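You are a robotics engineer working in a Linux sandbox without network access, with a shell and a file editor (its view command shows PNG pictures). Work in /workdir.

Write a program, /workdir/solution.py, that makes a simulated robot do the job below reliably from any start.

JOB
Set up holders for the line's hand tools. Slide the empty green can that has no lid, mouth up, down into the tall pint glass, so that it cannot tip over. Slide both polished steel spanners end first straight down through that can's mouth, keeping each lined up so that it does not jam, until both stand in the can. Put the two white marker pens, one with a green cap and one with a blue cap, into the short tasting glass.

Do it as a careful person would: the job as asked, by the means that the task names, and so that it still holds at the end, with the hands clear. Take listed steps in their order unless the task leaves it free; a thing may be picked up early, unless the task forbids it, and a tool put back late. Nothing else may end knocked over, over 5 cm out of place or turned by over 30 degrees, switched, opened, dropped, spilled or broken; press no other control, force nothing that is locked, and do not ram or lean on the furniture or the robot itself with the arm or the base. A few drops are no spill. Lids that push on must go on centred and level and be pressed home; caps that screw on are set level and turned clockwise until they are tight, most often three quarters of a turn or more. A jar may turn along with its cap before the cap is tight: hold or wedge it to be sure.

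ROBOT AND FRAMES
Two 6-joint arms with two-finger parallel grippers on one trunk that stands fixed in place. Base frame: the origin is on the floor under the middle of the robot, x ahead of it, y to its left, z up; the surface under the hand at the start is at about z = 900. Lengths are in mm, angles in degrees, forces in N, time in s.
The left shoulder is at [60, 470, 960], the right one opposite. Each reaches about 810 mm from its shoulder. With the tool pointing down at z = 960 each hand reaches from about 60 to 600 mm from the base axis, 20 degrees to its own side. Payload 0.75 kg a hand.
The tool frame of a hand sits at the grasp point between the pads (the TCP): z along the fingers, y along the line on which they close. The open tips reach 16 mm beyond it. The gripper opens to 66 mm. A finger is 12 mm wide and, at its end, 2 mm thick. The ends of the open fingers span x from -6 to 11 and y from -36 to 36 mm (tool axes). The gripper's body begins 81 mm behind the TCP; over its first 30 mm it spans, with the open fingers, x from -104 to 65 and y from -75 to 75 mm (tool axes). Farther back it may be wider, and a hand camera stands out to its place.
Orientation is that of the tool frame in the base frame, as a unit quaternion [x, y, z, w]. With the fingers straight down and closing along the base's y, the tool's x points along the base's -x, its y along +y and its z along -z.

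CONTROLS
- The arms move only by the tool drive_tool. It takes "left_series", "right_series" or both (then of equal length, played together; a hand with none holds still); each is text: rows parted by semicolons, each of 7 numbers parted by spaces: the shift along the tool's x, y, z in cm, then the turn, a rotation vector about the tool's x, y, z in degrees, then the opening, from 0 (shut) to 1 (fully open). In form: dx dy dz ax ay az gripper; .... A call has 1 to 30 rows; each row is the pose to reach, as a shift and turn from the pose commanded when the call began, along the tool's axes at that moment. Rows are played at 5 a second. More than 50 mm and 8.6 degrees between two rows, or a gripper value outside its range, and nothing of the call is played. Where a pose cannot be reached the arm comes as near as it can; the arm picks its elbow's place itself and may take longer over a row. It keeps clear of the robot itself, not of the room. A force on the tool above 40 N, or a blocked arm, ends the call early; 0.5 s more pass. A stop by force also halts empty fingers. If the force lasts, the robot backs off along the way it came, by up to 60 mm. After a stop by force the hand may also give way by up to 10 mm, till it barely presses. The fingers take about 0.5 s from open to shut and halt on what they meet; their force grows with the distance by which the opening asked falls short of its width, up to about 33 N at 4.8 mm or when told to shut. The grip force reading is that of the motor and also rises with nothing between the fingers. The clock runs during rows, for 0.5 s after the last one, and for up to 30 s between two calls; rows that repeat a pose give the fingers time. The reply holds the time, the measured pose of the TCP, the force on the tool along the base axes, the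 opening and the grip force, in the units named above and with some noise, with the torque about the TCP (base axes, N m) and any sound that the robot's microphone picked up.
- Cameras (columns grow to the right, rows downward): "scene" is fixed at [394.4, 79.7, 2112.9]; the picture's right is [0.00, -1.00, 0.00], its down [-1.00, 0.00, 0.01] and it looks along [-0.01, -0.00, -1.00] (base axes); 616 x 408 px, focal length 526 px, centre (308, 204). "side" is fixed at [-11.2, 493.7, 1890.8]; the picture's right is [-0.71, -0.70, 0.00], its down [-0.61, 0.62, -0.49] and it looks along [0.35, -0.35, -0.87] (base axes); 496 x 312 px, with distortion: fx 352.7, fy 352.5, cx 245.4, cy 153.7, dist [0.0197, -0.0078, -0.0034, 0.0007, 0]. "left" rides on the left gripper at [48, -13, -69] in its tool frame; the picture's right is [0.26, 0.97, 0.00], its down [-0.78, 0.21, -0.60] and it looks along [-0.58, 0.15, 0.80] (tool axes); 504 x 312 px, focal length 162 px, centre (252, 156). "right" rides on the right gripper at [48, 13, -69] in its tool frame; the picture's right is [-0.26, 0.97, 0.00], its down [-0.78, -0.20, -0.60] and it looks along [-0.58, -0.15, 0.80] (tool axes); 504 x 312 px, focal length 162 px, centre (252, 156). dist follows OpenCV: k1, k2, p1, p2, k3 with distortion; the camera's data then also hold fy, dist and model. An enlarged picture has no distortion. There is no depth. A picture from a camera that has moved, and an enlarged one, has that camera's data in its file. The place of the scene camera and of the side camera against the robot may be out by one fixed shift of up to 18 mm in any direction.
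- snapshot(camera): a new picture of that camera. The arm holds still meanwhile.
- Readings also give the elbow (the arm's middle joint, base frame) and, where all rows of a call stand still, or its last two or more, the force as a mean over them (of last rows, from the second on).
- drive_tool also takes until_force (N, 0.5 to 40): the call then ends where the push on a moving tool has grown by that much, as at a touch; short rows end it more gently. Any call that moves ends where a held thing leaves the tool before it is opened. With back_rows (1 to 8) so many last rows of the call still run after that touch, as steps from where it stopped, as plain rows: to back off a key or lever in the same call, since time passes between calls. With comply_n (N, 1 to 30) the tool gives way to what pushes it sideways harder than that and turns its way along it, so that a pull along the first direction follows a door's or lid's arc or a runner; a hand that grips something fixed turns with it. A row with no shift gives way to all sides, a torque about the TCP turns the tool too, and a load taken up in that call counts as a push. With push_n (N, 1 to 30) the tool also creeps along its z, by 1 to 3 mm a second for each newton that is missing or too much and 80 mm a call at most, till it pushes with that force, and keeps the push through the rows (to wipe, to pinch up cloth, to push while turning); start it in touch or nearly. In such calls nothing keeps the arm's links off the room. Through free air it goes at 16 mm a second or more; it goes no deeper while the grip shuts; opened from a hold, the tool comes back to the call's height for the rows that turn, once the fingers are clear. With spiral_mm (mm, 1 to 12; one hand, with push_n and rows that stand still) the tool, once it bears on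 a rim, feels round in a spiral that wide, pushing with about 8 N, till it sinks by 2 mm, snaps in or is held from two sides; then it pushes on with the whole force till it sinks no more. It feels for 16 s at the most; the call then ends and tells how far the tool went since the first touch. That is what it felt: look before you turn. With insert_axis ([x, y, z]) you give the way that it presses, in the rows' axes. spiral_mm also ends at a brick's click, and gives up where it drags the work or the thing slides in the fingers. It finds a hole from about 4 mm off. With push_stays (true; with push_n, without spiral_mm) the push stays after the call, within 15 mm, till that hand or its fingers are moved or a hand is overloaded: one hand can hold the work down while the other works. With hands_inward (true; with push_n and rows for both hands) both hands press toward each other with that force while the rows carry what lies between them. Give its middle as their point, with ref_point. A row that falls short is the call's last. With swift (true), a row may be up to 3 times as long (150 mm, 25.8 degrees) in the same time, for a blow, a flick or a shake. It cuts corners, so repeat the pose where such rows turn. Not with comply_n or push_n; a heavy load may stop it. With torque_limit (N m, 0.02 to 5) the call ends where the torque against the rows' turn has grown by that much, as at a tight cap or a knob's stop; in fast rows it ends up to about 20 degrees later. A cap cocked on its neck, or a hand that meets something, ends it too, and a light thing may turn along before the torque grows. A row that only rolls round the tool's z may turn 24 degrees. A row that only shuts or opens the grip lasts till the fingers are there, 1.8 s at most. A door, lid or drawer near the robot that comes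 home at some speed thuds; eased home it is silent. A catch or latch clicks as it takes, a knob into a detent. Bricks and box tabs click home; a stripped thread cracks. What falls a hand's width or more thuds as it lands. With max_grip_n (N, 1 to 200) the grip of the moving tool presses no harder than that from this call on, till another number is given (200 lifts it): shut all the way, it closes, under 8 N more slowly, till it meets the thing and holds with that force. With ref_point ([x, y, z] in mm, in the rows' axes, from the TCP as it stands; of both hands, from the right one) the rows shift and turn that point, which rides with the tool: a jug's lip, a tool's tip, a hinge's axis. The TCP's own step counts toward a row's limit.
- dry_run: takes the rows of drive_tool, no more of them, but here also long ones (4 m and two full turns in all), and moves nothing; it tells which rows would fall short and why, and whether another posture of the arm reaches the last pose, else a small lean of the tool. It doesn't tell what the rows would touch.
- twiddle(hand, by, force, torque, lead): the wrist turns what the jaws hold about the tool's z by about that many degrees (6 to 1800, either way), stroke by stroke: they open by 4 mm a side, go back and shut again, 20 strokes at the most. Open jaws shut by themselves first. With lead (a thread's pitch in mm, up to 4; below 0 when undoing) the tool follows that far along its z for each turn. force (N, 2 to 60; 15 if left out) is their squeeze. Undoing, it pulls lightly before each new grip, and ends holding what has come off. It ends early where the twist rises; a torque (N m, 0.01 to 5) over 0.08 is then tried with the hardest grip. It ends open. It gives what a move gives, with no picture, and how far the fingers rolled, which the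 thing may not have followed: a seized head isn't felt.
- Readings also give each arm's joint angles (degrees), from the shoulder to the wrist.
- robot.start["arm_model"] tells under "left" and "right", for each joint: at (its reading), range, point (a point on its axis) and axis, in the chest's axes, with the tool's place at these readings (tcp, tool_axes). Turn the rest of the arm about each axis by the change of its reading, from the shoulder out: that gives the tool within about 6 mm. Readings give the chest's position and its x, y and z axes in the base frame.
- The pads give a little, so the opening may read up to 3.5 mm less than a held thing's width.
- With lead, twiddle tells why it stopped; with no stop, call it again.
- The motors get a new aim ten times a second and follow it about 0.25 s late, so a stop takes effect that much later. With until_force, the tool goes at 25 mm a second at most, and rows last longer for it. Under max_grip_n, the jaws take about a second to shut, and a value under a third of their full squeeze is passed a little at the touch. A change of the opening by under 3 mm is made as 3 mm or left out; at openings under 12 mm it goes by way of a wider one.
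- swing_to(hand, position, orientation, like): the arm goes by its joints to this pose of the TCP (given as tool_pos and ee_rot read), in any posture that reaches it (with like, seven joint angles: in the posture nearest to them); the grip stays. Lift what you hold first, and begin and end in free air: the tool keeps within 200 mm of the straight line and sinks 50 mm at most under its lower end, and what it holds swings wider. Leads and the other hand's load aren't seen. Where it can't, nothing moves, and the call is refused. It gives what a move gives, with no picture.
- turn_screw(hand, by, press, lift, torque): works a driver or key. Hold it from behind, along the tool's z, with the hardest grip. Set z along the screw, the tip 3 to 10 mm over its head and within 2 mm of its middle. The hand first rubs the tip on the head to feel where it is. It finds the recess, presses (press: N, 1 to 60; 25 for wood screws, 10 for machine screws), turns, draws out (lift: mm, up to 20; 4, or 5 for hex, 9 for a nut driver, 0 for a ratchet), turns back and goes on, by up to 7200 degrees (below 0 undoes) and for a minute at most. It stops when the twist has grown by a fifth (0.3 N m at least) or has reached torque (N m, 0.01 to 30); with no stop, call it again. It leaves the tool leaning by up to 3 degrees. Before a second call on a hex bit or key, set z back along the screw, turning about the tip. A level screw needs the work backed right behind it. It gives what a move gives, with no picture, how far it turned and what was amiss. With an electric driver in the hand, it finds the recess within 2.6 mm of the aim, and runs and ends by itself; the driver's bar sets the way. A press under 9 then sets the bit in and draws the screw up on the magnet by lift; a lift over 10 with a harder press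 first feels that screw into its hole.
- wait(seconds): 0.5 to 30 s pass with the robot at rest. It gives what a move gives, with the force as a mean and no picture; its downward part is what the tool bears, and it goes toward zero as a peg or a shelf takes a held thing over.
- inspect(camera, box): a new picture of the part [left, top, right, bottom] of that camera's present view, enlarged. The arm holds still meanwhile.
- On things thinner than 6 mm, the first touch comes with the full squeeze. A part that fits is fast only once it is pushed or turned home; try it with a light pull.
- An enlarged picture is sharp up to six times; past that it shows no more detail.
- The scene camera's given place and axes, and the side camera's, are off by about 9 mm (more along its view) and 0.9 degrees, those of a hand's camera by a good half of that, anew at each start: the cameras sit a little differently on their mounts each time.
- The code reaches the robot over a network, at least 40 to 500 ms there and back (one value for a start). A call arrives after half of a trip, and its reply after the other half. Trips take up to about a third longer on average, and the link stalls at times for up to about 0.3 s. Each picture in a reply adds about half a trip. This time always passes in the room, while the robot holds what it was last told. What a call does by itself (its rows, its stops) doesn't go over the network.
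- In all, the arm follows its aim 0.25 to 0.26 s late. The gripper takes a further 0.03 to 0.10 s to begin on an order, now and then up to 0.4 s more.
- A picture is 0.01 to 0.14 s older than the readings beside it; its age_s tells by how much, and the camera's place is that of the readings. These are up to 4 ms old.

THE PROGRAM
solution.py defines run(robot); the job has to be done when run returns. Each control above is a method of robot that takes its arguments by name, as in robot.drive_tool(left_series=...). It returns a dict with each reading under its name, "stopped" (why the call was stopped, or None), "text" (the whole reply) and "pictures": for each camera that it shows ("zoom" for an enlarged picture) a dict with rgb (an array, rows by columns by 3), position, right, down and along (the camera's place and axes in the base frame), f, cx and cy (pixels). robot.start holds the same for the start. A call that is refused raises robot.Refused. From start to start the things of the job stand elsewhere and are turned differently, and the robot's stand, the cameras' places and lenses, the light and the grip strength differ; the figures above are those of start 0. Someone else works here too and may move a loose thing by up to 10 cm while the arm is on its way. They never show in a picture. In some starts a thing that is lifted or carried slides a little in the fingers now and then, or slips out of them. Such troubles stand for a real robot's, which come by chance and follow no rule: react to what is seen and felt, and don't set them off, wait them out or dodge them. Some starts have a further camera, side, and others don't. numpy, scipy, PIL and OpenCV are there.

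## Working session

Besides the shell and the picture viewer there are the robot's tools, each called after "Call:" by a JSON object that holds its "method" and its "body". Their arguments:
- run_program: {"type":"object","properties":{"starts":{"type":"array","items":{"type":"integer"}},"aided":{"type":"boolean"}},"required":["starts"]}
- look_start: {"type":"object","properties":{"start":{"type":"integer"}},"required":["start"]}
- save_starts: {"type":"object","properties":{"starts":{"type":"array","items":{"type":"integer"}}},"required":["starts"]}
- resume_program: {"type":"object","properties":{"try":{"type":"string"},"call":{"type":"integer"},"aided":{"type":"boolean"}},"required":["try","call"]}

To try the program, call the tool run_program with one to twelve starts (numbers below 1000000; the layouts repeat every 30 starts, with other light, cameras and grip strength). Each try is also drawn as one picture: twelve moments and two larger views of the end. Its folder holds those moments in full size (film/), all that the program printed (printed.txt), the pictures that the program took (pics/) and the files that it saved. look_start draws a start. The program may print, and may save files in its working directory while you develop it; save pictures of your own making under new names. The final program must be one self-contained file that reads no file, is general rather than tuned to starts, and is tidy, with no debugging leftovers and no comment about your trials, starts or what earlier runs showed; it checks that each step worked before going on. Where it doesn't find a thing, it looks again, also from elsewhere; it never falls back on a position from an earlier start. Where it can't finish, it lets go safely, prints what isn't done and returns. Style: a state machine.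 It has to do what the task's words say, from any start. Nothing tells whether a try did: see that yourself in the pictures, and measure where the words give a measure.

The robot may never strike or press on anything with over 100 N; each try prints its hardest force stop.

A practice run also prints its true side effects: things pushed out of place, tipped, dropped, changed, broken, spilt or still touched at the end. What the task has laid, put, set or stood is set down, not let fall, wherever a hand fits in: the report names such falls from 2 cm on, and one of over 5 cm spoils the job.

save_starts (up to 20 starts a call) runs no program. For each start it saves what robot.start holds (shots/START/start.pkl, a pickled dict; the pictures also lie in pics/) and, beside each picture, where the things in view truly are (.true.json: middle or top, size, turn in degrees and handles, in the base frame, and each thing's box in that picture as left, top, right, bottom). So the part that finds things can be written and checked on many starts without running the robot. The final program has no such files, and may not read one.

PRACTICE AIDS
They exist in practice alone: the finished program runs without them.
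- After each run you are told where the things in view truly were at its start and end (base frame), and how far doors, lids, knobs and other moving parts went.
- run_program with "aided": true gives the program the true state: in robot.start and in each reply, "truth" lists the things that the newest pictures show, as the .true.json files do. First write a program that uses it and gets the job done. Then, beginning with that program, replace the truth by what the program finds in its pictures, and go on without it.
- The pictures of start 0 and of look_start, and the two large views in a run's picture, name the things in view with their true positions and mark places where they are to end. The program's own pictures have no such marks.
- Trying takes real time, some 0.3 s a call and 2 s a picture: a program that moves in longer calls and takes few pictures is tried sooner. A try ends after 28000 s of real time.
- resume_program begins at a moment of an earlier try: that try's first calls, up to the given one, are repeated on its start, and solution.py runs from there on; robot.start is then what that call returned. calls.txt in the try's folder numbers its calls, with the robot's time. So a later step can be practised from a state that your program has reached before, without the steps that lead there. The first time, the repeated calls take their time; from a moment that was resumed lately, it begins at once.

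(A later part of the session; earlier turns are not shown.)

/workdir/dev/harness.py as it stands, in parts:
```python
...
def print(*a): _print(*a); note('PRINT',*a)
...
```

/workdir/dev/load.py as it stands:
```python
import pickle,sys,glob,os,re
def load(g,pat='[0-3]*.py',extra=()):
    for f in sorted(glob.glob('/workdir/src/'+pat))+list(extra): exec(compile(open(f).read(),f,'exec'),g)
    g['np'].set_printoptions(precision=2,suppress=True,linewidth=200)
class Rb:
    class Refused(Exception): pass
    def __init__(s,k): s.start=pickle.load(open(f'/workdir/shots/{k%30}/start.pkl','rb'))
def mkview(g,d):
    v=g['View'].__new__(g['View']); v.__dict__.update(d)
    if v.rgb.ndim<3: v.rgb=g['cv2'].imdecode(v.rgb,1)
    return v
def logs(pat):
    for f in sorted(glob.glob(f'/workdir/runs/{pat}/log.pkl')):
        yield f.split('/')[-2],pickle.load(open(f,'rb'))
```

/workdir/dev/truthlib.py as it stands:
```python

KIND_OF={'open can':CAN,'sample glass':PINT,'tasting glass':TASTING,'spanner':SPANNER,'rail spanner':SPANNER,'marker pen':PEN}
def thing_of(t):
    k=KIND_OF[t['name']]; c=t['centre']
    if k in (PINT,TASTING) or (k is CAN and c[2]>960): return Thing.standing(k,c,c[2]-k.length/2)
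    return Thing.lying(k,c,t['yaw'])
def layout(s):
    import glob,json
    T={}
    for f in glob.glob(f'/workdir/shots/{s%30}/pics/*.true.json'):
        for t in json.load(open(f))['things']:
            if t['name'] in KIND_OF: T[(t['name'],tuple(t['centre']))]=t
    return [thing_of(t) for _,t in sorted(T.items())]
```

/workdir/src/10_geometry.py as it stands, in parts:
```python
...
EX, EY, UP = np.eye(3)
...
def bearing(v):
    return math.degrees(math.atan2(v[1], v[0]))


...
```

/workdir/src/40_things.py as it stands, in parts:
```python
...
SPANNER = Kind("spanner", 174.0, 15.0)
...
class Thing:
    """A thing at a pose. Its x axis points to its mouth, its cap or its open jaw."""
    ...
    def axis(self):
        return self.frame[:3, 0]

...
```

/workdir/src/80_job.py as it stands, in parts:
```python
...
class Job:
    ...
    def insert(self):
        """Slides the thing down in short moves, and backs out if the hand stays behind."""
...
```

View /workdir/view/a.png

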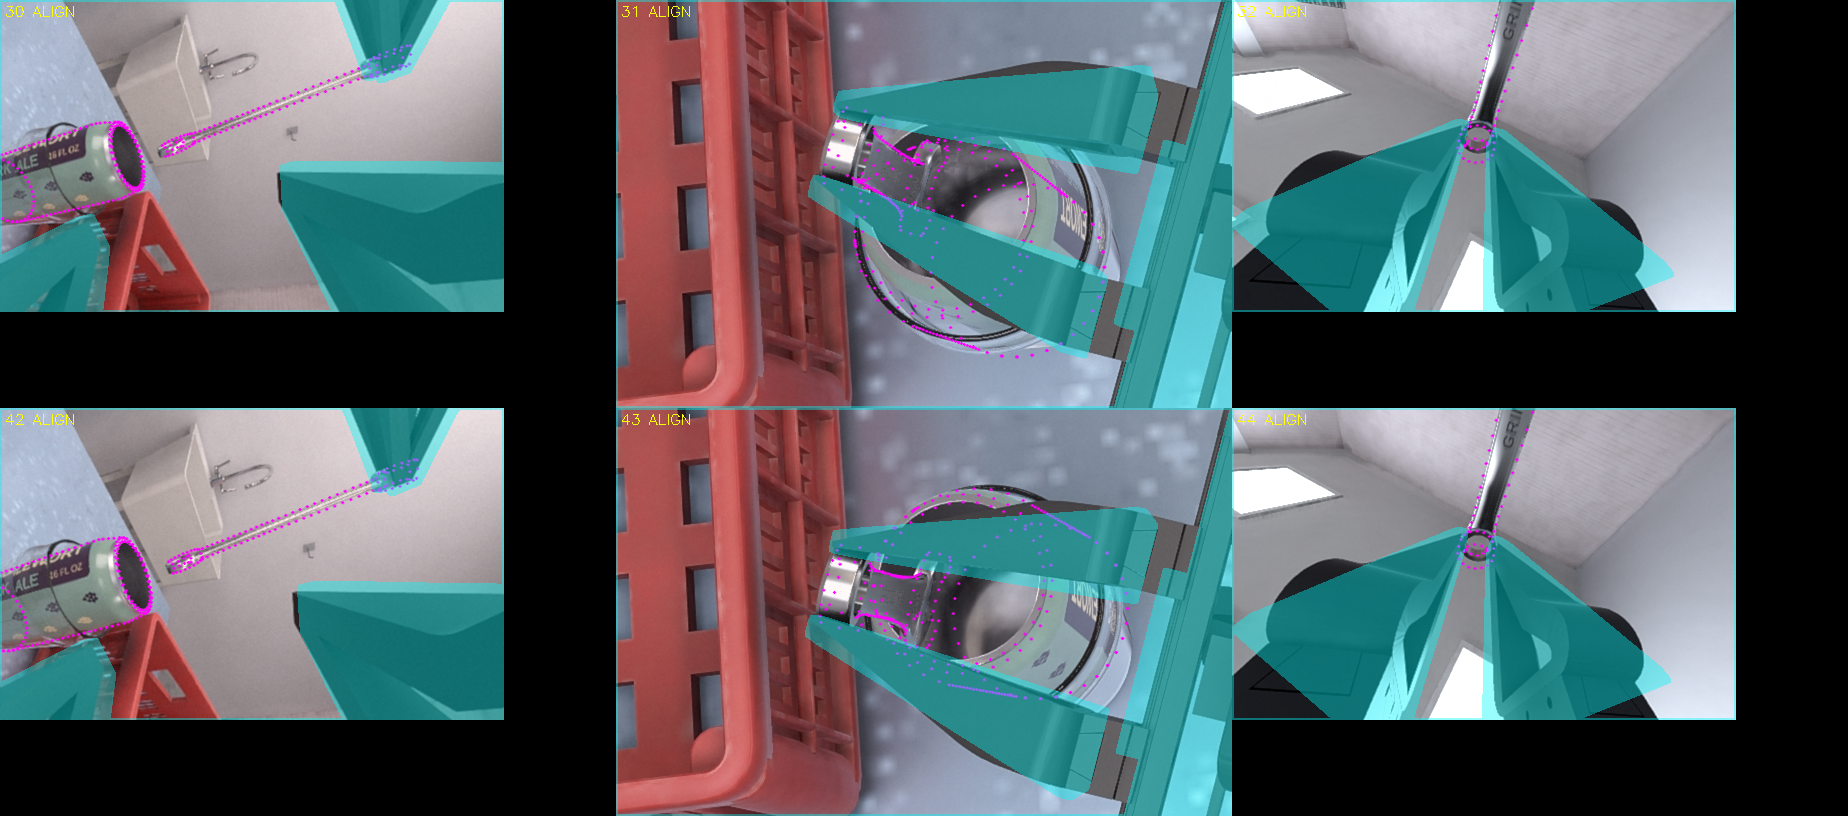

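```bash
cd /workdir && cat > dev/lg.sh <<'E'
#!/bin/bash
# lg.sh RUN from to : compact log
awk -v a=${2:-0} -v b=${3:-99999} '$1>=a && $1<=b' /workdir/runs/$1/log.txt | grep -v nested | sed -e 's/  */ /g; s/true-est/te/; s/sight_held/held/; s/; the commanded pose is now the measured one//' | cut -d' ' -f2,4- | cut -c1-150
E
chmod +x dev/lg.sh; dev/lg.sh 024_start11 230 800 | grep -v 'sight .*can m' | head -110
```

```text
230 sight [30] spa m[0.54] d[ 0.2 -0. 0. ] a0 te [ 0.3 0.6 -0.5] tilt 1
235 sight [31] spa m[0.44] d[0.4 1.6 0. ] a1 te [-0.2 -1. -0.5] tilt 1
238 APPROACH miss [ 0.3 1.3 -1.7] op 39.9
240 GRASP miss [-1.8 -0.5 -3.8] op 17.8
245 CARRY 
249 held [32, 33, 34] spa m[0.26, 0.37, 0.61] d[ 10.4 -10.6 1.2] a11 te [-3.4 -2.1 1.3] tilt 101
258 held [35, 36, 37] spa m[0.35, 0.23, 0.47] d[ 10.5 -10.7 -2. ] a12 te [-2.7 -1.7 1.5] tilt 90
267 held [38, 39, 40] spa m[0.44, 0.16, 0.5] d[ 11.5 -10.3 -2.5] a11 te [-4.4 -1.6 1.9] tilt 90
274 held [41, 42, 43] spa m[0.44, 0.08, 0.5] d[ 11.1 -10.8 -1.8] a11 te [-3.6 -1.6 0.7] tilt 90
284 held [44, 45, 46] spa m[0.43, 0.09, 0.48] d[ 10.3 -11.4 -2.4] a11 te [-3.7 -0.9 1.7] tilt 90
291 held [47, 48, 49] spa m[0.46, 0.08, 0.47] d[ 11.3 -11.2 -1.4] a11 te [-4.4 -0.9 0.4] tilt 89
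299 held [50, 51, 52] spa m[0.46, 0.09, 0.45] d[ 11.3 -11.2 -1.3] a11 te [-4.3 -0.9 0.8] tilt 89
305 PRINT spanner: it does not come into line
306 ALIGN 
312 CARRY 
316 held [53, 54, 55] spa m[0.61, 0.15, 0.58] d[12.9 -8.7 -1. ] a10 te [-4.2 -0.7 1.1] tilt 92
324 held [56, 57, 58] spa m[0.64, 0.18, 0.56] d[13.1 -8.3 -0.4] a10 te [-3.8 -1.1 -0.4] tilt 91
334 held [59, 60, 61] spa m[0.58, 0.12, 0.55] d[14.4 -7.5 -0.2] a11 te [-4.1 -0.8 0.5] tilt 91
344 held [62, 63, 64] spa m[0.59, 0.24, 0.5] d[12.8 -9. -0.6] a11 te [-4. -1.1 0.1] tilt 90
354 held [65, 66, 67] spa m[0.58, 0.22, 0.53] d[ 11.6 -12.4 -0.6] a12 te [-3.5 -1.3 1.4] tilt 92
364 held [68, 69, 70] spa m[0.54, 0.28, 0.44] d[ 9.8 -17.1 3.1] a14 te [-3.9 -2.2 -1.7] tilt 92
374 held [71, 72, 73] spa m[0.53, 0.23, 0.52] d[ 7.7 -23.1 5.4] a17 te [-3.7 -1. 1.2] tilt 92
380 PRINT spanner: it does not come into line
381 ALIGN 
385 CARRY 
389 held [74, 75, 76] spa m[0.57, 0.39, 0.54] d[ 7.9 -24.6 4.1] a18 te [-3.8 -1.6 0.3] tilt 89
400 held [77, 78, 79] spa m[0.45, 0.52, 0.52] d[ 9.1 -23.6 6.2] a18 te [-3. -1.3 1. ] tilt 90
410 held [80, 81, 82] spa m[0.45, 0.53, 0.48] d[ 8.9 -23.2 5.9] a18 te [-3.2 -1.6 0.7] tilt 89
416 held [83, 84, 85] spa m[0.46, 0.42, 0.27] d[ 13.4 -15.4 5.7] a14 te [-7.6 -9.5 0.8] tilt 90
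426 held [86, 87, 88] spa m[0.41, 0.51, 0.48] d[ 10.6 -22.3 7.1] a18 te [-3.1 -1.7 0.7] tilt 91
435 held [89, 90, 91] spa m[0.44, 0.47, 0.5] d[ 9.1 -23. 5.9] a17 te [-2.9 -1.6 0.8] tilt 90
445 held [92, 93, 94] spa m[0.47, 0.41, 0.5] d[ 9. -22.5 6.4] a18 te [-3. -1.6 0.3] tilt 90
449 PRINT spanner: it does not come into line
450 ALIGN 
456 CARRY 
460 held [95, 96, 97] spa m[0.41, 0.41, 0.53] d[ 8.9 -22.6 6.5] a17 te [-2.9 -1.8 0.5] tilt 90
470 held [98, 99, 100] spa m[0.44, 0.41, 0.51] d[ 8.9 -23. 6.1] a17 te [-3.1 -1.7 0.9] tilt 90
479 held [101, 102, 103] spa m[0.42, 0.31, 0.5] d[ 9.3 -22.6 5.9] a17 te [-2.8 -1.8 0.8] tilt 90
489 held [104, 105, 106] spa m[0.45, 0.29, 0.53] d[ 9. -22.8 6.4] a17 te [-3.2 -1.6 0.9] tilt 90
489 ALIGN 
490 PRINT spanner: it met something on its way down
492 INSERT lags [-12, -2, -2] op 17.2 miss [ 1. -0.2 -1.9]
496 held [107, 108, 109] spa m[0.47, 0.33, 0.53] d[ 9.1 -22.9 6.1] a17 te [-2.4 -1.2 0.7] tilt 91
503 held [110, 111, 112] spa m[0.42, 0.28, 0.5] d[ 9.4 -22.1 6.2] a17 te [-3.4 -1.6 1. ] tilt 90
513 held [113, 114, 115] spa m[0.4, 0.27, 0.5] d[ 9.5 -22.1 7. ] a17 te [-3.2 -1.1 0.2] tilt 90
520 held [116, 117, 118] spa m[0.44, 0.28, 0.56] d[ 9.5 -21.9 5.7] a16 te [-3.5 -1.2 1.1] tilt 90
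526 held [119, 120, 121] spa m[0.44, 0.22, 0.51] d[ 9.2 -22.1 6.8] a17 te [-2.9 -1.2 1.1] tilt 91
536 held [122, 123, 124] spa m[0.42, 0.24, 0.58] d[ 8.8 -22.2 5.4] a16 te [-2.7 -1.2 1.2] tilt 91
543 held [125, 126, 127] spa m[0.41, 0.18, 0.56] d[ 8.6 -22.5 6. ] a17 te [-3.1 -1.7 0.9] tilt 91
549 PRINT spanner: it does not come into line
550 ALIGN 
554 CARRY 
558 held [128, 129, 130] spa m[0.46, -0.05, 0.49] d[ 11.6 -12.2 9. ] a8 te [-3. -1.6 0.8] tilt 91
566 held [131, 132, 133] spa m[0.46, 0.19, 0.49] d[13.3 -9. 10.1] a9 te [-3.9 -1.1 1. ] tilt 92
572 held [134, 135, 136] spa m[0.45, 0.16, 0.45] d[12.6 -7.6 -0.4] a9 te [-2.5 -2.4 11.3] tilt 91
578 held [137, 138, 139] spa m[0.41, 0.22, 0.43] d[12.9 -8.1 11.4] a9 te [-2.5 -1.8 -0.6] tilt 90
586 held [140, 141, 142] spa m[0.38, 0.24, 0.51] d[12.8 -7.8 10.6] a9 te [-2.7 -1.8 0.9] tilt 91
592 PRINT align: the spanner has slipped out of the fingers
592 ALIGN 
594 RECOVER 
597 RELEASE 
601 glints_in 597
601 VERIFY 
612 search 145 [('tas', 0.67), ('pen', 0.71), ('pen', 0.62), ('pin', 0.51), ('spa', 0.36), ('can', 0.38)] missing []
612 SURVEY 
612 CHOOSE pen right top -1 pitch 90 cost 0.0
615 sight [146] pen m[0.57] d[-0.4 0. 0. ] a0 te [-3.1 -1.4 0. ] tilt 0
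623 sight [147] pen m[0.67] d[0.9 0. 0. ] a0 te [-4. -1.4 0. ] tilt 0
625 APPROACH miss [ 0.2 0.7 -0.7] op 38.0
627 GRASP miss [-0.2 0.7 -2.1] op 15.8
632 CARRY 
636 held [148, 149, 150] pen m[0.62, 0.39, 0.5] d[ 1. 2.5 -0.9] a4 te [-5.6 -0.1 -1.6] tilt 95
636 sight [148, 149] tas m[0.62, 0.59] d[ 0. 0.4 -0.9] a0 te [-3.1 -1.4 0.9] tilt 0
646 held [151, 152, 153] pen m[0.64, 0.34, 0.54] d[ 1.6 2.5 -0.3] a4 te [-5.6 0.2 -2.1] tilt 91
646 sight [151, 152] tas m[0.61, 0.62] d[0.1 0.1 0.2] a0 te [-3.2 -1.5 0.8] tilt 0
651 held [154, 155, 156] pen m[0.69, 0.36, 0.54] d[ 1.3 2.5 -0.8] a4 te [-5.6 0.2 -1.6] tilt 91
651 sight [154, 155] tas m[0.62, 0.63] d[ 0.1 -0.1 -0.2] a0 te [-3.3 -1.4 1. ] tilt 0
651 ALIGN 
660 INSERT lags [-2, -3, -3, -2, -2, -3, -4, -2, -4] op 15.8 miss [-1.1 1.6 -3.5]
663 RELEASE 
667 sight [157, 158] tas m[0.64, 0.6] d[-0. -0.1 -0. ] a0 te [-3.2 -1.3 1. ] tilt 0
667 pens_in [157, 158] pen m[0.68, 0.65] top[ 32. -25.8 55.1] te [-4.8 -0.6 -1.5] tilt 90
667 VERIFY 
678 search 159 [('pen', 0.62), ('pin', 0.52), ('spa', 0.36), ('tas', 0.61), ('can', 0.38)] missing []
678 SURVEY 
678 CHOOSE pen right top 1 pitch 90 cost 0.0
681 sight [160] pen m[0.59] d[0.7 0.1 0. ] a0 te [-3.7 -0.4 0. ] tilt 0
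686 sight [161] pen m[0.61] d[-1.9 -1.8 0. ] a0 te [-1.9 1.5 0. ] tilt 0
689 APPROACH miss [-0.6 0.5 -0.8] op 38.0
691 STOP drive_tool stopped in row 7 (right hand): the held thing left the tool
691 PRINT grasp: the right arm was stopped: stopped in row 7 (right hand): the held thing left the tool
691 GRASP miss [-0.8 0. 15.2] op 0.7
696 RECOVER 
707 search 162 [('pin', 0.51), ('spa', 0.36), ('tas', 0.61), ('can', 0.38), ('pen', 0.72)] missing []
707 SURVEY 
707 CHOOSE pen right top 1 pitch 90 cost 0.0
710 sight [163] pen m[0.65] d[-1.5 -1.7 0. ] a0 te [-3.3 3.2 -1. ] tilt 145
715 sight [164] pen m[0.61] d[0.2 0.1 0. ] a0 te [-3.4 3.1 -1. ] tilt 145
717 APPROACH miss [ 0.4 0.3 -0.9] op 37.6
719 GRASP miss [1. 0.5 0.7] op 16.8
724 CARRY 
728 held [165, 166, 167] pen m[0.46, 0.42, 0.49] d[1.4 0.1 0.8] a3 te [-3.5 -0. 0.4] tilt 88
728 sight [165, 166] tas m[0.55, 0.62] d[ 0.2 0.3 -0.4] a0 te [-3.5 -1.3 1.4] tilt 0
736 held [168, 169, 170] pen m[0.43, 0.52, 0.55] d[ 1.6 0.2 -2.7] a2 te [-3.6 0.6 3.2] tilt 89
736 sight [168, 169] tas m[0.56, 0.63] d[-0. -0.3 -0.2] a0 te [-3.5 -1. 1.6] tilt 0
741 held [171, 172, 173] pen m[0.52, 0.52, 0.44] d[1.3 0.2 0.2] a3 te [-4.2 0.2 0.3] tilt 89
741 sight [171, 172] tas m[0.6, 0.59] d[-0.2 0.3 0.6] a0 te [-3.3 -1.3 1. ] tilt 0
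746 held [174, 175, 176] pen m[0.56, 0.38, 0.52] d[ 1.5 -0.1 -1. ] a3 te [-4.4 -0. 2.3] tilt 87
746 sight [174, 175] tas m[0.61, 0.64] d[ 0. -0. -0.1] a0 te [-3.3 -1.3 1.1] tilt 0
746 ALIGN 
```

```bash
cd /workdir && dev/lg.sh 024_start17 80 330 | grep -v 'sight .* [cp][ai]n m' | head -60; ls runs/024_start17 runs/024_start17/film
```

```text
80 GRASP miss [-0.7 0.9 -2.3] op 58.5
84 CARRY 
88 held [3, 4, 5] can m[0.33, 0.46, 0.31] d[-1.3 1.7 -2. ] a2 te [-1.4 1. 0.2] tilt 9
98 held [6, 7, 8] can m[0.24, 0.5, 0.4] d[-1.4 1.3 -3.8] a2 te [-1.8 1.9 3.1] tilt 5
106 held [9, 10, 11] can m[0.31, 0.46, 0.36] d[-2.3 3.2 -3. ] a4 te [-2.3 0.8 1.6] tilt 6
106 ALIGN 
107 PRINT can: it met something on its way down
109 INSERT lags [-10, -13, -9] op 56.6 miss [ 2.5 -0.2 -9.4]
113 held [12, 13, 14] can m[0.33, 0.43, 0.32] d[-1.9 3.5 -3. ] a5 te [-3.4 1.3 1.6] tilt 5
123 held [15, 16, 17] can m[0.31, 0.47, 0.33] d[-3.7 3.1 -1.1] a4 te [-1.7 1.4 -0. ] tilt 5
128 held [18, 19, 20] can m[0.31, 0.46, 0.36] d[-3.6 3. -1.9] a4 te [-1. 1.4 0.5] tilt 6
133 held [21, 22, 23] can m[0.37, 0.48, 0.38] d[-3.6 3. -2.5] a4 te [-0.9 2. 0.6] tilt 5
133 ALIGN 
145 INSERT lags [-2, 0, 3, 0, 1, 0, 2, 4, 1, 1, 0, -1] op 55.8 miss [ 0.4 -3.5 -0.7]
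148 RELEASE 
152 VERIFY 
160 search 26 [('tas', 0.78), ('pen', 0.65), ('pen', 0.53), ('spa', 0.58), ('spa', 0.58), ('pin', 0.54), ('can', 0.45)] missing []
160 SURVEY 
160 CHOOSE spanner left top -1 pitch 90 cost 0.0
163 sight [27] spa m[0.4] d[-0.5 6.3 0. ] a1 te [-0.6 -4.5 -0.5] tilt 1
169 sight [28] spa m[0.37] d[ 0.5 -0.2 0. ] a1 te [-1.1 -4.3 -0.5] tilt 1
173 APPROACH miss [-1.4 0.2 -2.4] op 39.4
175 GRASP miss [-0.1 0.1 -2.6] op 18.0
180 CARRY 
184 held [29, 30, 31] spa m[0.61, 0.11, 0.45] d[ 1.6 1. -5.3] a2 te [-1.5 0.9 1.5] tilt 98
194 held [32, 33, 34] spa m[0.59, 0.15, 0.35] d[ 0.8 1. -2.8] a1 te [-0.8 1.2 -1.4] tilt 97
204 held [35, 36, 37] spa m[0.6, 0.16, 0.38] d[ 0.8 0.4 -5.7] a0 te [0.2 1. 0.7] tilt 98
211 held [38, 39, 40] spa m[0.61, 0.22, 0.34] d[-0. 0.5 -2.6] a1 te [ 0.3 1.1 -1.8] tilt 97
216 held [41, 42, 43] spa m[0.61, 0.04, 0.41] d[ 0.7 1.2 -3.7] a1 te [-0.5 1.2 -0.3] tilt 97
222 held [44, 45, 46] spa m[0.58, 0.06, 0.39] d[ 0.7 1.3 -5.3] a1 te [-0.4 0.9 0.7] tilt 96
222 ALIGN 
237 INSERT lags [-1, 0, -1, 2, -1, -1, -2, -1, 1, -1, -2, 1, -2, -1, -3] op 18.0 miss [ 0.9 -0.2 -2.8]
240 RELEASE 
244 glints_in 389
244 VERIFY 
252 search 49 [('tas', 0.78), ('pen', 0.65), ('pen', 0.53), ('spa', 0.58), ('pin', 0.53), ('can', 0.42)] missing []
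252 SURVEY 
252 CHOOSE spanner left top -1 pitch 74 cost 0.4
255 sight [50] spa m[0.66] d[-0.2 -0.5 0. ] a0 te [-0.8 1. -0.5] tilt 1
259 sight [51] spa m[0.47] d[-0.2 0.1 0. ] a0 te [-0.6 0.9 -0.5] tilt 1
261 APPROACH miss [ 0.3 -0.3 -2.6] op 40.0
263 GRASP miss [-1.1 -0.1 -3.8] op 18.0
268 CARRY 
272 held [52, 53, 54] spa m[0.38, 0.26, 0.59] d[0.1 0.7 0.3] a1 te [-0.7 1.1 1.1] tilt 104
281 held [55, 56, 57] spa m[0.36, 0.27, 0.6] d[ 0.8 -0.2 -0.3] a1 te [-1.4 1.8 1.6] tilt 102
290 held [58, 59, 60] spa m[0.52, 0.17, 0.59] d[ 0.7 -0.1 -0.5] a0 te [-1.1 1.5 2. ] tilt 100
290 ALIGN 
304 INSERT lags [-2, -4, -4, -4, -2, -8, -7, -5, -8, 6, 3, 4, -2, -7] op 18.0 miss [ 0.3 0.2 -6.3]
307 RELEASE 
311 glints_in 476
311 VERIFY 
319 search 63 [('tas', 0.78), ('pen', 0.65), ('pen', 0.53), ('pin', 0.48), ('can', 0.38)] missing []
319 SURVEY 
319 CHOOSE pen right top -1 pitch 90 cost 0.0
322 sight [64] pen m[0.63] d[0.8 0.6 0. ] a0 te [0.9 1.2 0. ] tilt 0
328 sight [65] pen m[0.69] d[ 0.1 -0.5 0. ] a0 te [0.8 1.7 0. ] tilt 0
runs/024_start17:
calls.txt
film
film.png
log.pkl
log.txt
pics
printed.txt
solution.py

runs/024_start17/film:
00_0s.png
01_43s.png
02_67s.png
03_105s.png
04_164s.png
05_210s.png
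06_297s.png
07_380s.png
08_530s.png
09_735s.png
10_817s.png
11_910s.png
```

```bash
cd /workdir && cat > /tmp/a.py <<'E'
import sys; sys.path.insert(0,'/workdir/dev')
from load import *
load(globals(),pat='[0-6]*.py',extra=['/workdir/dev/truthlib.py'])
for pat,a,b in (('024_start11',32,130),('024_start9',0,200)):
  (n,d),=logs(pat)
  for c in d['calls']:
    if c['name']=='sight_held' and a<=c['ids'][0]<=b and c['res'] and c['res'][0][0]=='spanner':
        t=Thing(SPANNER,c['res'][0][1]); s=d['shots'][c['ids'][0]]
        can=[x for x in s['truth'] if x['name']=='open can'][0]
        print(c['ids'][0],'foot-can',(t.foot-can['centre']-77*UP).round(1),'axis',(t.axis*np.sign(t.axis[2])).round(2)[:2],'yaw',round(bearing(c['arg'][:3,2])), 'can',can['centre'])
E
python3 /tmp/a.py | head -70; sed -n 250,275p runs/024_start11/calls.txt | cut -c1-150
```

```text
32 foot-can [ 23.4 -23.3  41.4] axis [-0.16  0.12] yaw -49 can [542.0, 106.0, 1024.0]
35 foot-can [ 2.8  0.3 31.5] axis [-0.01  0.02] yaw -49 can [542.0, 106.0, 1024.0]
38 foot-can [7.3 5.9 6.1] axis [-0.01 -0.02] yaw -49 can [540.0, 104.0, 1024.0]
41 foot-can [2.  2.8 8.3] axis [-0.03 -0.01] yaw -48 can [538.0, 101.0, 1024.0]
44 foot-can [-1.  -2.6  8.4] axis [-0.05 -0.03] yaw -48 can [535.0, 98.0, 1025.0]
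47 foot-can [-0.1 -0.9  9.4] axis [-0.1  -0.09] yaw -48 can [533.0, 96.0, 1025.0]
50 foot-can [-1.6 -2.6  7.1] axis [-0.1 -0.1] yaw -48 can [529.0, 93.0, 1026.0]
53 foot-can [-23.4 -21.6  40.6] axis [-0.14 -0.13] yaw -37 can [540.0, 103.0, 1024.0]
56 foot-can [-13.9 -17.4  36.4] axis [-0.11 -0.11] yaw -37 can [540.0, 103.0, 1024.0]
59 foot-can [ -8.1 -11.3  16.9] axis [-0.12 -0.12] yaw -36 can [540.0, 103.0, 1022.0]
62 foot-can [-5.7 -7.7 14. ] axis [-0.03 -0.03] yaw -37 can [540.0, 103.0, 1023.0]
65 foot-can [ -5.1 -11.2  11.6] axis [-0.02  0.03] yaw -37 can [540.0, 103.0, 1022.0]
68 foot-can [ -3.6 -11.4  14.8] axis [-0.02  0.03] yaw -37 can [540.0, 103.0, 1021.0]
71 foot-can [ -3.8 -13.7  10.9] axis [-0.01  0.04] yaw -37 can [541.0, 102.0, 1021.0]
74 foot-can [ -1.7 -13.9  11.9] axis [-0.02 -0.06] yaw -38 can [547.0, 112.0, 1022.0]
77 foot-can [ 2.7  0.9 33.1] axis [0.03 0.02] yaw -39 can [547.0, 112.0, 1022.0]
80 foot-can [ 2.8  1.6 32.4] axis [0.02 0.  ] yaw -38 can [547.0, 112.0, 1022.0]
83 foot-can [11.8 15.2 33.6] axis [-0.04 -0.09] yaw -38 can [547.0, 112.0, 1022.0]
86 foot-can [ -2.4 -18.8  32.9] axis [0.06 0.11] yaw -37 can [547.0, 112.0, 1022.0]
89 foot-can [ 1.9 -1.4 32.2] axis [0.02 0.01] yaw -38 can [547.0, 112.0, 1022.0]
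92 foot-can [ 1.9 -2.8 10.8] axis [0.02 0.03] yaw -38 can [547.0, 112.0, 1022.0]
95 foot-can [ 1.4 -0.6 41.5] axis [0.01 0.02] yaw -38 can [547.0, 111.0, 1023.0]
98 foot-can [ 3.  -1.5 32.2] axis [0.01 0.01] yaw -38 can [547.0, 111.0, 1023.0]
101 foot-can [ 3.6 -0.   7.2] axis [0.01 0.01] yaw -38 can [546.0, 110.0, 1023.0]
104 foot-can [ 0.6 -3.2 10.1] axis [0.01 0.01] yaw -38 can [546.0, 111.0, 1023.0]
107 foot-can [ 2.4 -1.2 33.3] axis [0.   0.02] yaw -38 can [546.0, 111.0, 1022.0]
110 foot-can [1.5 1.3 8.1] axis [0.01 0.  ] yaw -38 can [545.0, 111.0, 1023.0]
113 foot-can [ 2.  -0.2  6.8] axis [0.   0.02] yaw -38 can [543.0, 109.0, 1024.0]
116 foot-can [ 1.2 -0.   8. ] axis [-0.02 -0.01] yaw -38 can [542.0, 107.0, 1024.0]
119 foot-can [-0.9 -1.9  6.9] axis [-0.02 -0.01] yaw -38 can [539.0, 105.0, 1025.0]
122 foot-can [-1.1 -1.1  5. ] axis [-0.06 -0.04] yaw -37 can [536.0, 102.0, 1025.0]
125 foot-can [-2.2 -5.   6.6] axis [-0.09 -0.06] yaw -37 can [534.0, 100.0, 1026.0]
128 foot-can [-17.2   3.3  40. ] axis [-0.1  -0.27] yaw -37 can [545.0, 111.0, 1024.0]
24 foot-can [-8.1 17.6 43.7] axis [0.04 0.  ] yaw -38 can [638.0, 175.0, 1024.0]
27 foot-can [ 5.7 12.1 28. ] axis [-0.04  0.04] yaw -38 can [638.0, 175.0, 1024.0]
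30 foot-can [-7.6 13.8 31. ] axis [0.07 0.03] yaw -38 can [638.0, 175.0, 1024.0]
33 foot-can [-7.4 13.7 32.1] axis [0.08 0.03] yaw -38 can [638.0, 175.0, 1024.0]
36 foot-can [ 5.9 12.6 27.3] axis [-0.04  0.03] yaw -38 can [638.0, 175.0, 1024.0]
39 foot-can [-6.4 13.8 33.7] axis [0.07 0.03] yaw -38 can [638.0, 175.0, 1024.0]
42 foot-can [ 2.5 13.5 28. ] axis [-0.01  0.03] yaw -38 can [638.0, 175.0, 1024.0]
45 foot-can [-5.8 12.  35.1] axis [0.05 0.04] yaw -38 can [638.0, 175.0, 1024.0]
48 foot-can [-2.  14.1 30.8] axis [0.01 0.02] yaw -39 can [638.0, 175.0, 1024.0]
51 foot-can [-4.2  9.8  8.3] axis [0.04 0.05] yaw -38 can [638.0, 175.0, 1024.0]
59 foot-can [-10.6  21.8  54.1] axis [-0.01  0.04] yaw -39 can [638.0, 176.0, 1024.0]
62 foot-can [-18.5  22.1  45.9] axis [0.06 0.03] yaw -38 can [638.0, 176.0, 1024.0]
65 foot-can [-8.  21.2 43.4] axis [-0.02  0.04] yaw -38 can [638.0, 176.0, 1024.0]
68 foot-can [-19.   21.9  45.2] axis [0.06 0.03] yaw -39 can [638.0, 176.0, 1024.0]
71 foot-can [-8.5 20.5 45. ] axis [-0.01  0.04] yaw -39 can [638.0, 176.0, 1024.0]
74 foot-can [-19.   20.9  45.5] axis [0.07 0.03] yaw -39 can [638.0, 176.0, 1024.0]
77 foot-can [-6.1 18.4 42.8] axis [-0.04  0.05] yaw -39 can [638.0, 176.0, 1024.0]
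80 foot-can [-12.7  21.4  45.7] axis [0.02 0.03] yaw -39 can [638.0, 176.0, 1024.0]
83 foot-can [-14.1  19.8   6.9] axis [0.02 0.04] yaw -39 can [638.0, 176.0, 1024.0]
250 411.6 s drive_tool
251 413.1 s drive_tool
252 414.6 s drive_tool
253 416.0 s drive_tool
254 417.5 s drive_tool
255 417.7 s inspect
256 417.9 s inspect
257 418.1 s inspect
258 419.4 s wait
259 422.2 s drive_tool
260 423.6 s drive_tool
261 425.1 s drive_tool
262 426.6 s drive_tool
263 428.1 s drive_tool
264 428.2 s inspect
265 428.5 s inspect
266 428.7 s inspect
267 430.0 s wait
268 432.1 s drive_tool
269 433.6 s drive_tool
270 435.1 s drive_tool
271 435.3 s inspect
272 435.5 s inspect
273 435.8 s inspect
274 437.0 s wait
275 439.4 s drive_tool
```

```bash
cd /workdir && dev/lg.sh 024_start9 150 450 | grep -v 'sight .* [cp][ai]n m' | head -50; python3 dev/shots.py 024_start9 33,34,35,36,37,38 3 1.0
```

```text
154 sight [19] NONE spanner
155 sight [20] NONE spanner
155 PRINT approach: the spanner is no longer where it was
155 APPROACH miss [-0.7 -0.2 -0.8] op 40.1
158 RECOVER 
169 sight [21] NONE spanner
169 search 21 [('tas', 0.76), ('pen', 0.62), ('pen', 0.59), ('spa', 0.54), ('pin', 0.57), ('can', 0.5), ('spa', 0.56)] missing []
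169 SURVEY 
169 CHOOSE spanner left top -1 pitch 82 cost 0.1
172 sight [22] spa m[0.43] d[-1.2 -0.9 0. ] a0 te [ 7.9 -3.3 -0.5] tilt 1
177 sight [23] spa m[0.41] d[-0.1 0.2 0. ] a0 te [ 8. -3.5 -0.5] tilt 1
179 APPROACH miss [-0.9 -0.1 -2.2] op 40.3
181 GRASP miss [-0.7 -1. -0.9] op 18.0
186 CARRY 
190 held [24, 25, 26] spa m[0.3, 0.21, 0.4] d[-0.6 1.8 2.2] a2 te [ 9.8 -10.9 -1.7] tilt 91
199 held [27, 28, 29] spa m[0.37, 0.2, 0.48] d[ 1.2 1.1 -0.2] a2 te [ 8.6 -10.4 1.1] tilt 93
205 held [30, 31, 32] spa m[0.3, 0.2, 0.5] d[0.5 1.2 0.2] a1 te [ 8.9 -10.1 0.2] tilt 89
215 held [33, 34, 35] spa m[0.29, 0.28, 0.44] d[-0.8 1.5 2.2] a3 te [ 9.6 -10.3 -1.8] tilt 91
220 held [36, 37, 38] spa m[0.38, 0.19, 0.5] d[ 1.6 0.6 -0.9] a2 te [ 7.5 -9.4 1.8] tilt 93
229 held [39, 40, 41] spa m[0.28, 0.24, 0.45] d[0.4 1.2 1.7] a1 te [ 8.9 -10.3 -0.4] tilt 90
236 held [42, 43, 44] spa m[0.32, 0.17, 0.49] d[ 1.6 1.1 -0.8] a2 te [ 7.4 -10.4 2. ] tilt 91
238 PRINT spanner: it does not come into line
239 ALIGN 
243 CARRY 
247 held [45, 46, 47] spa m[0.41, 0.1, 0.43] d[ 1.5 0.3 -0.1] a1 te [ 7.8 -8.8 1. ] tilt 90
256 held [48, 49, 50] spa m[0.42, 0.2, 0.45] d[ 2.4 0.9 -1.2] a2 te [ 6.8 -9.8 2.2] tilt 90
261 held [51, 52, 53] spa m[0.41, 0.16, 0.43] d[2.2 0.3 0.2] a1 te [ 7.6 -8.9 0.9] tilt 90
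261 ALIGN 
276 INSERT lags [3, 1, 0, 1, 1, -1, 5, 3, 1, -1, 1, 1, 0, -1, -1] op 18.0 miss [-0.9 -1.7 -1.1]
279 RELEASE 
283 glints_in 409
283 VERIFY 
294 search 56 [('tas', 0.76), ('pen', 0.62), ('pen', 0.59), ('pin', 0.57), ('spa', 0.56), ('can', 0.47)] missing []
294 SURVEY 
294 CHOOSE spanner left top -1 pitch 90 cost 0.0
297 sight [57] spa m[0.48] d[-1. -1.2 0. ] a0 te [ 8. -6. -0.5] tilt 1
303 sight [58] spa m[0.44] d[-0.2 0.5 0. ] a0 te [ 8.2 -6.5 -0.5] tilt 1
305 APPROACH miss [-1. -0.3 -1.9] op 40.1
307 GRASP miss [-1.5 -0.1 -2.2] op 18.0
312 CARRY 
316 held [59, 60, 61] spa m[0.36, 0.21, 0.4] d[ 1.6 -0.2 -0.3] a1 te [ 7.8 -10.1 0. ] tilt 92
323 held [62, 63, 64] spa m[0.33, 0.11, 0.42] d[0. 0.2 0.7] a1 te [ 8.9 -9.8 -0.7] tilt 90
328 held [65, 66, 67] spa m[0.32, 0.16, 0.43] d[ 2.3 0.1 -1.2] a1 te [ 7.1 -9.4 0.7] tilt 92
335 held [68, 69, 70] spa m[0.32, 0.14, 0.42] d[ 0.8 0. -0. ] a1 te [ 8.4 -9.6 0.1] tilt 90
342 held [71, 72, 73] spa m[0.34, 0.19, 0.35] d[1.6 0.5 1.2] a1 te [ 7.6 -10.5 -0.9] tilt 92
348 held [74, 75, 76] spa m[0.31, 0.27, 0.41] d[-0. 1. 1.2] a2 te [ 9.9 -10.4 -1.2] tilt 91
354 held [77, 78, 79] spa m[0.32, 0.27, 0.42] d[ 2. 0.1 -0.2] a1 te [ 7.2 -10. 0.4] tilt 93
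355 PRINT spanner: it does not come into line
356 ALIGN 
360 CARRY 
```

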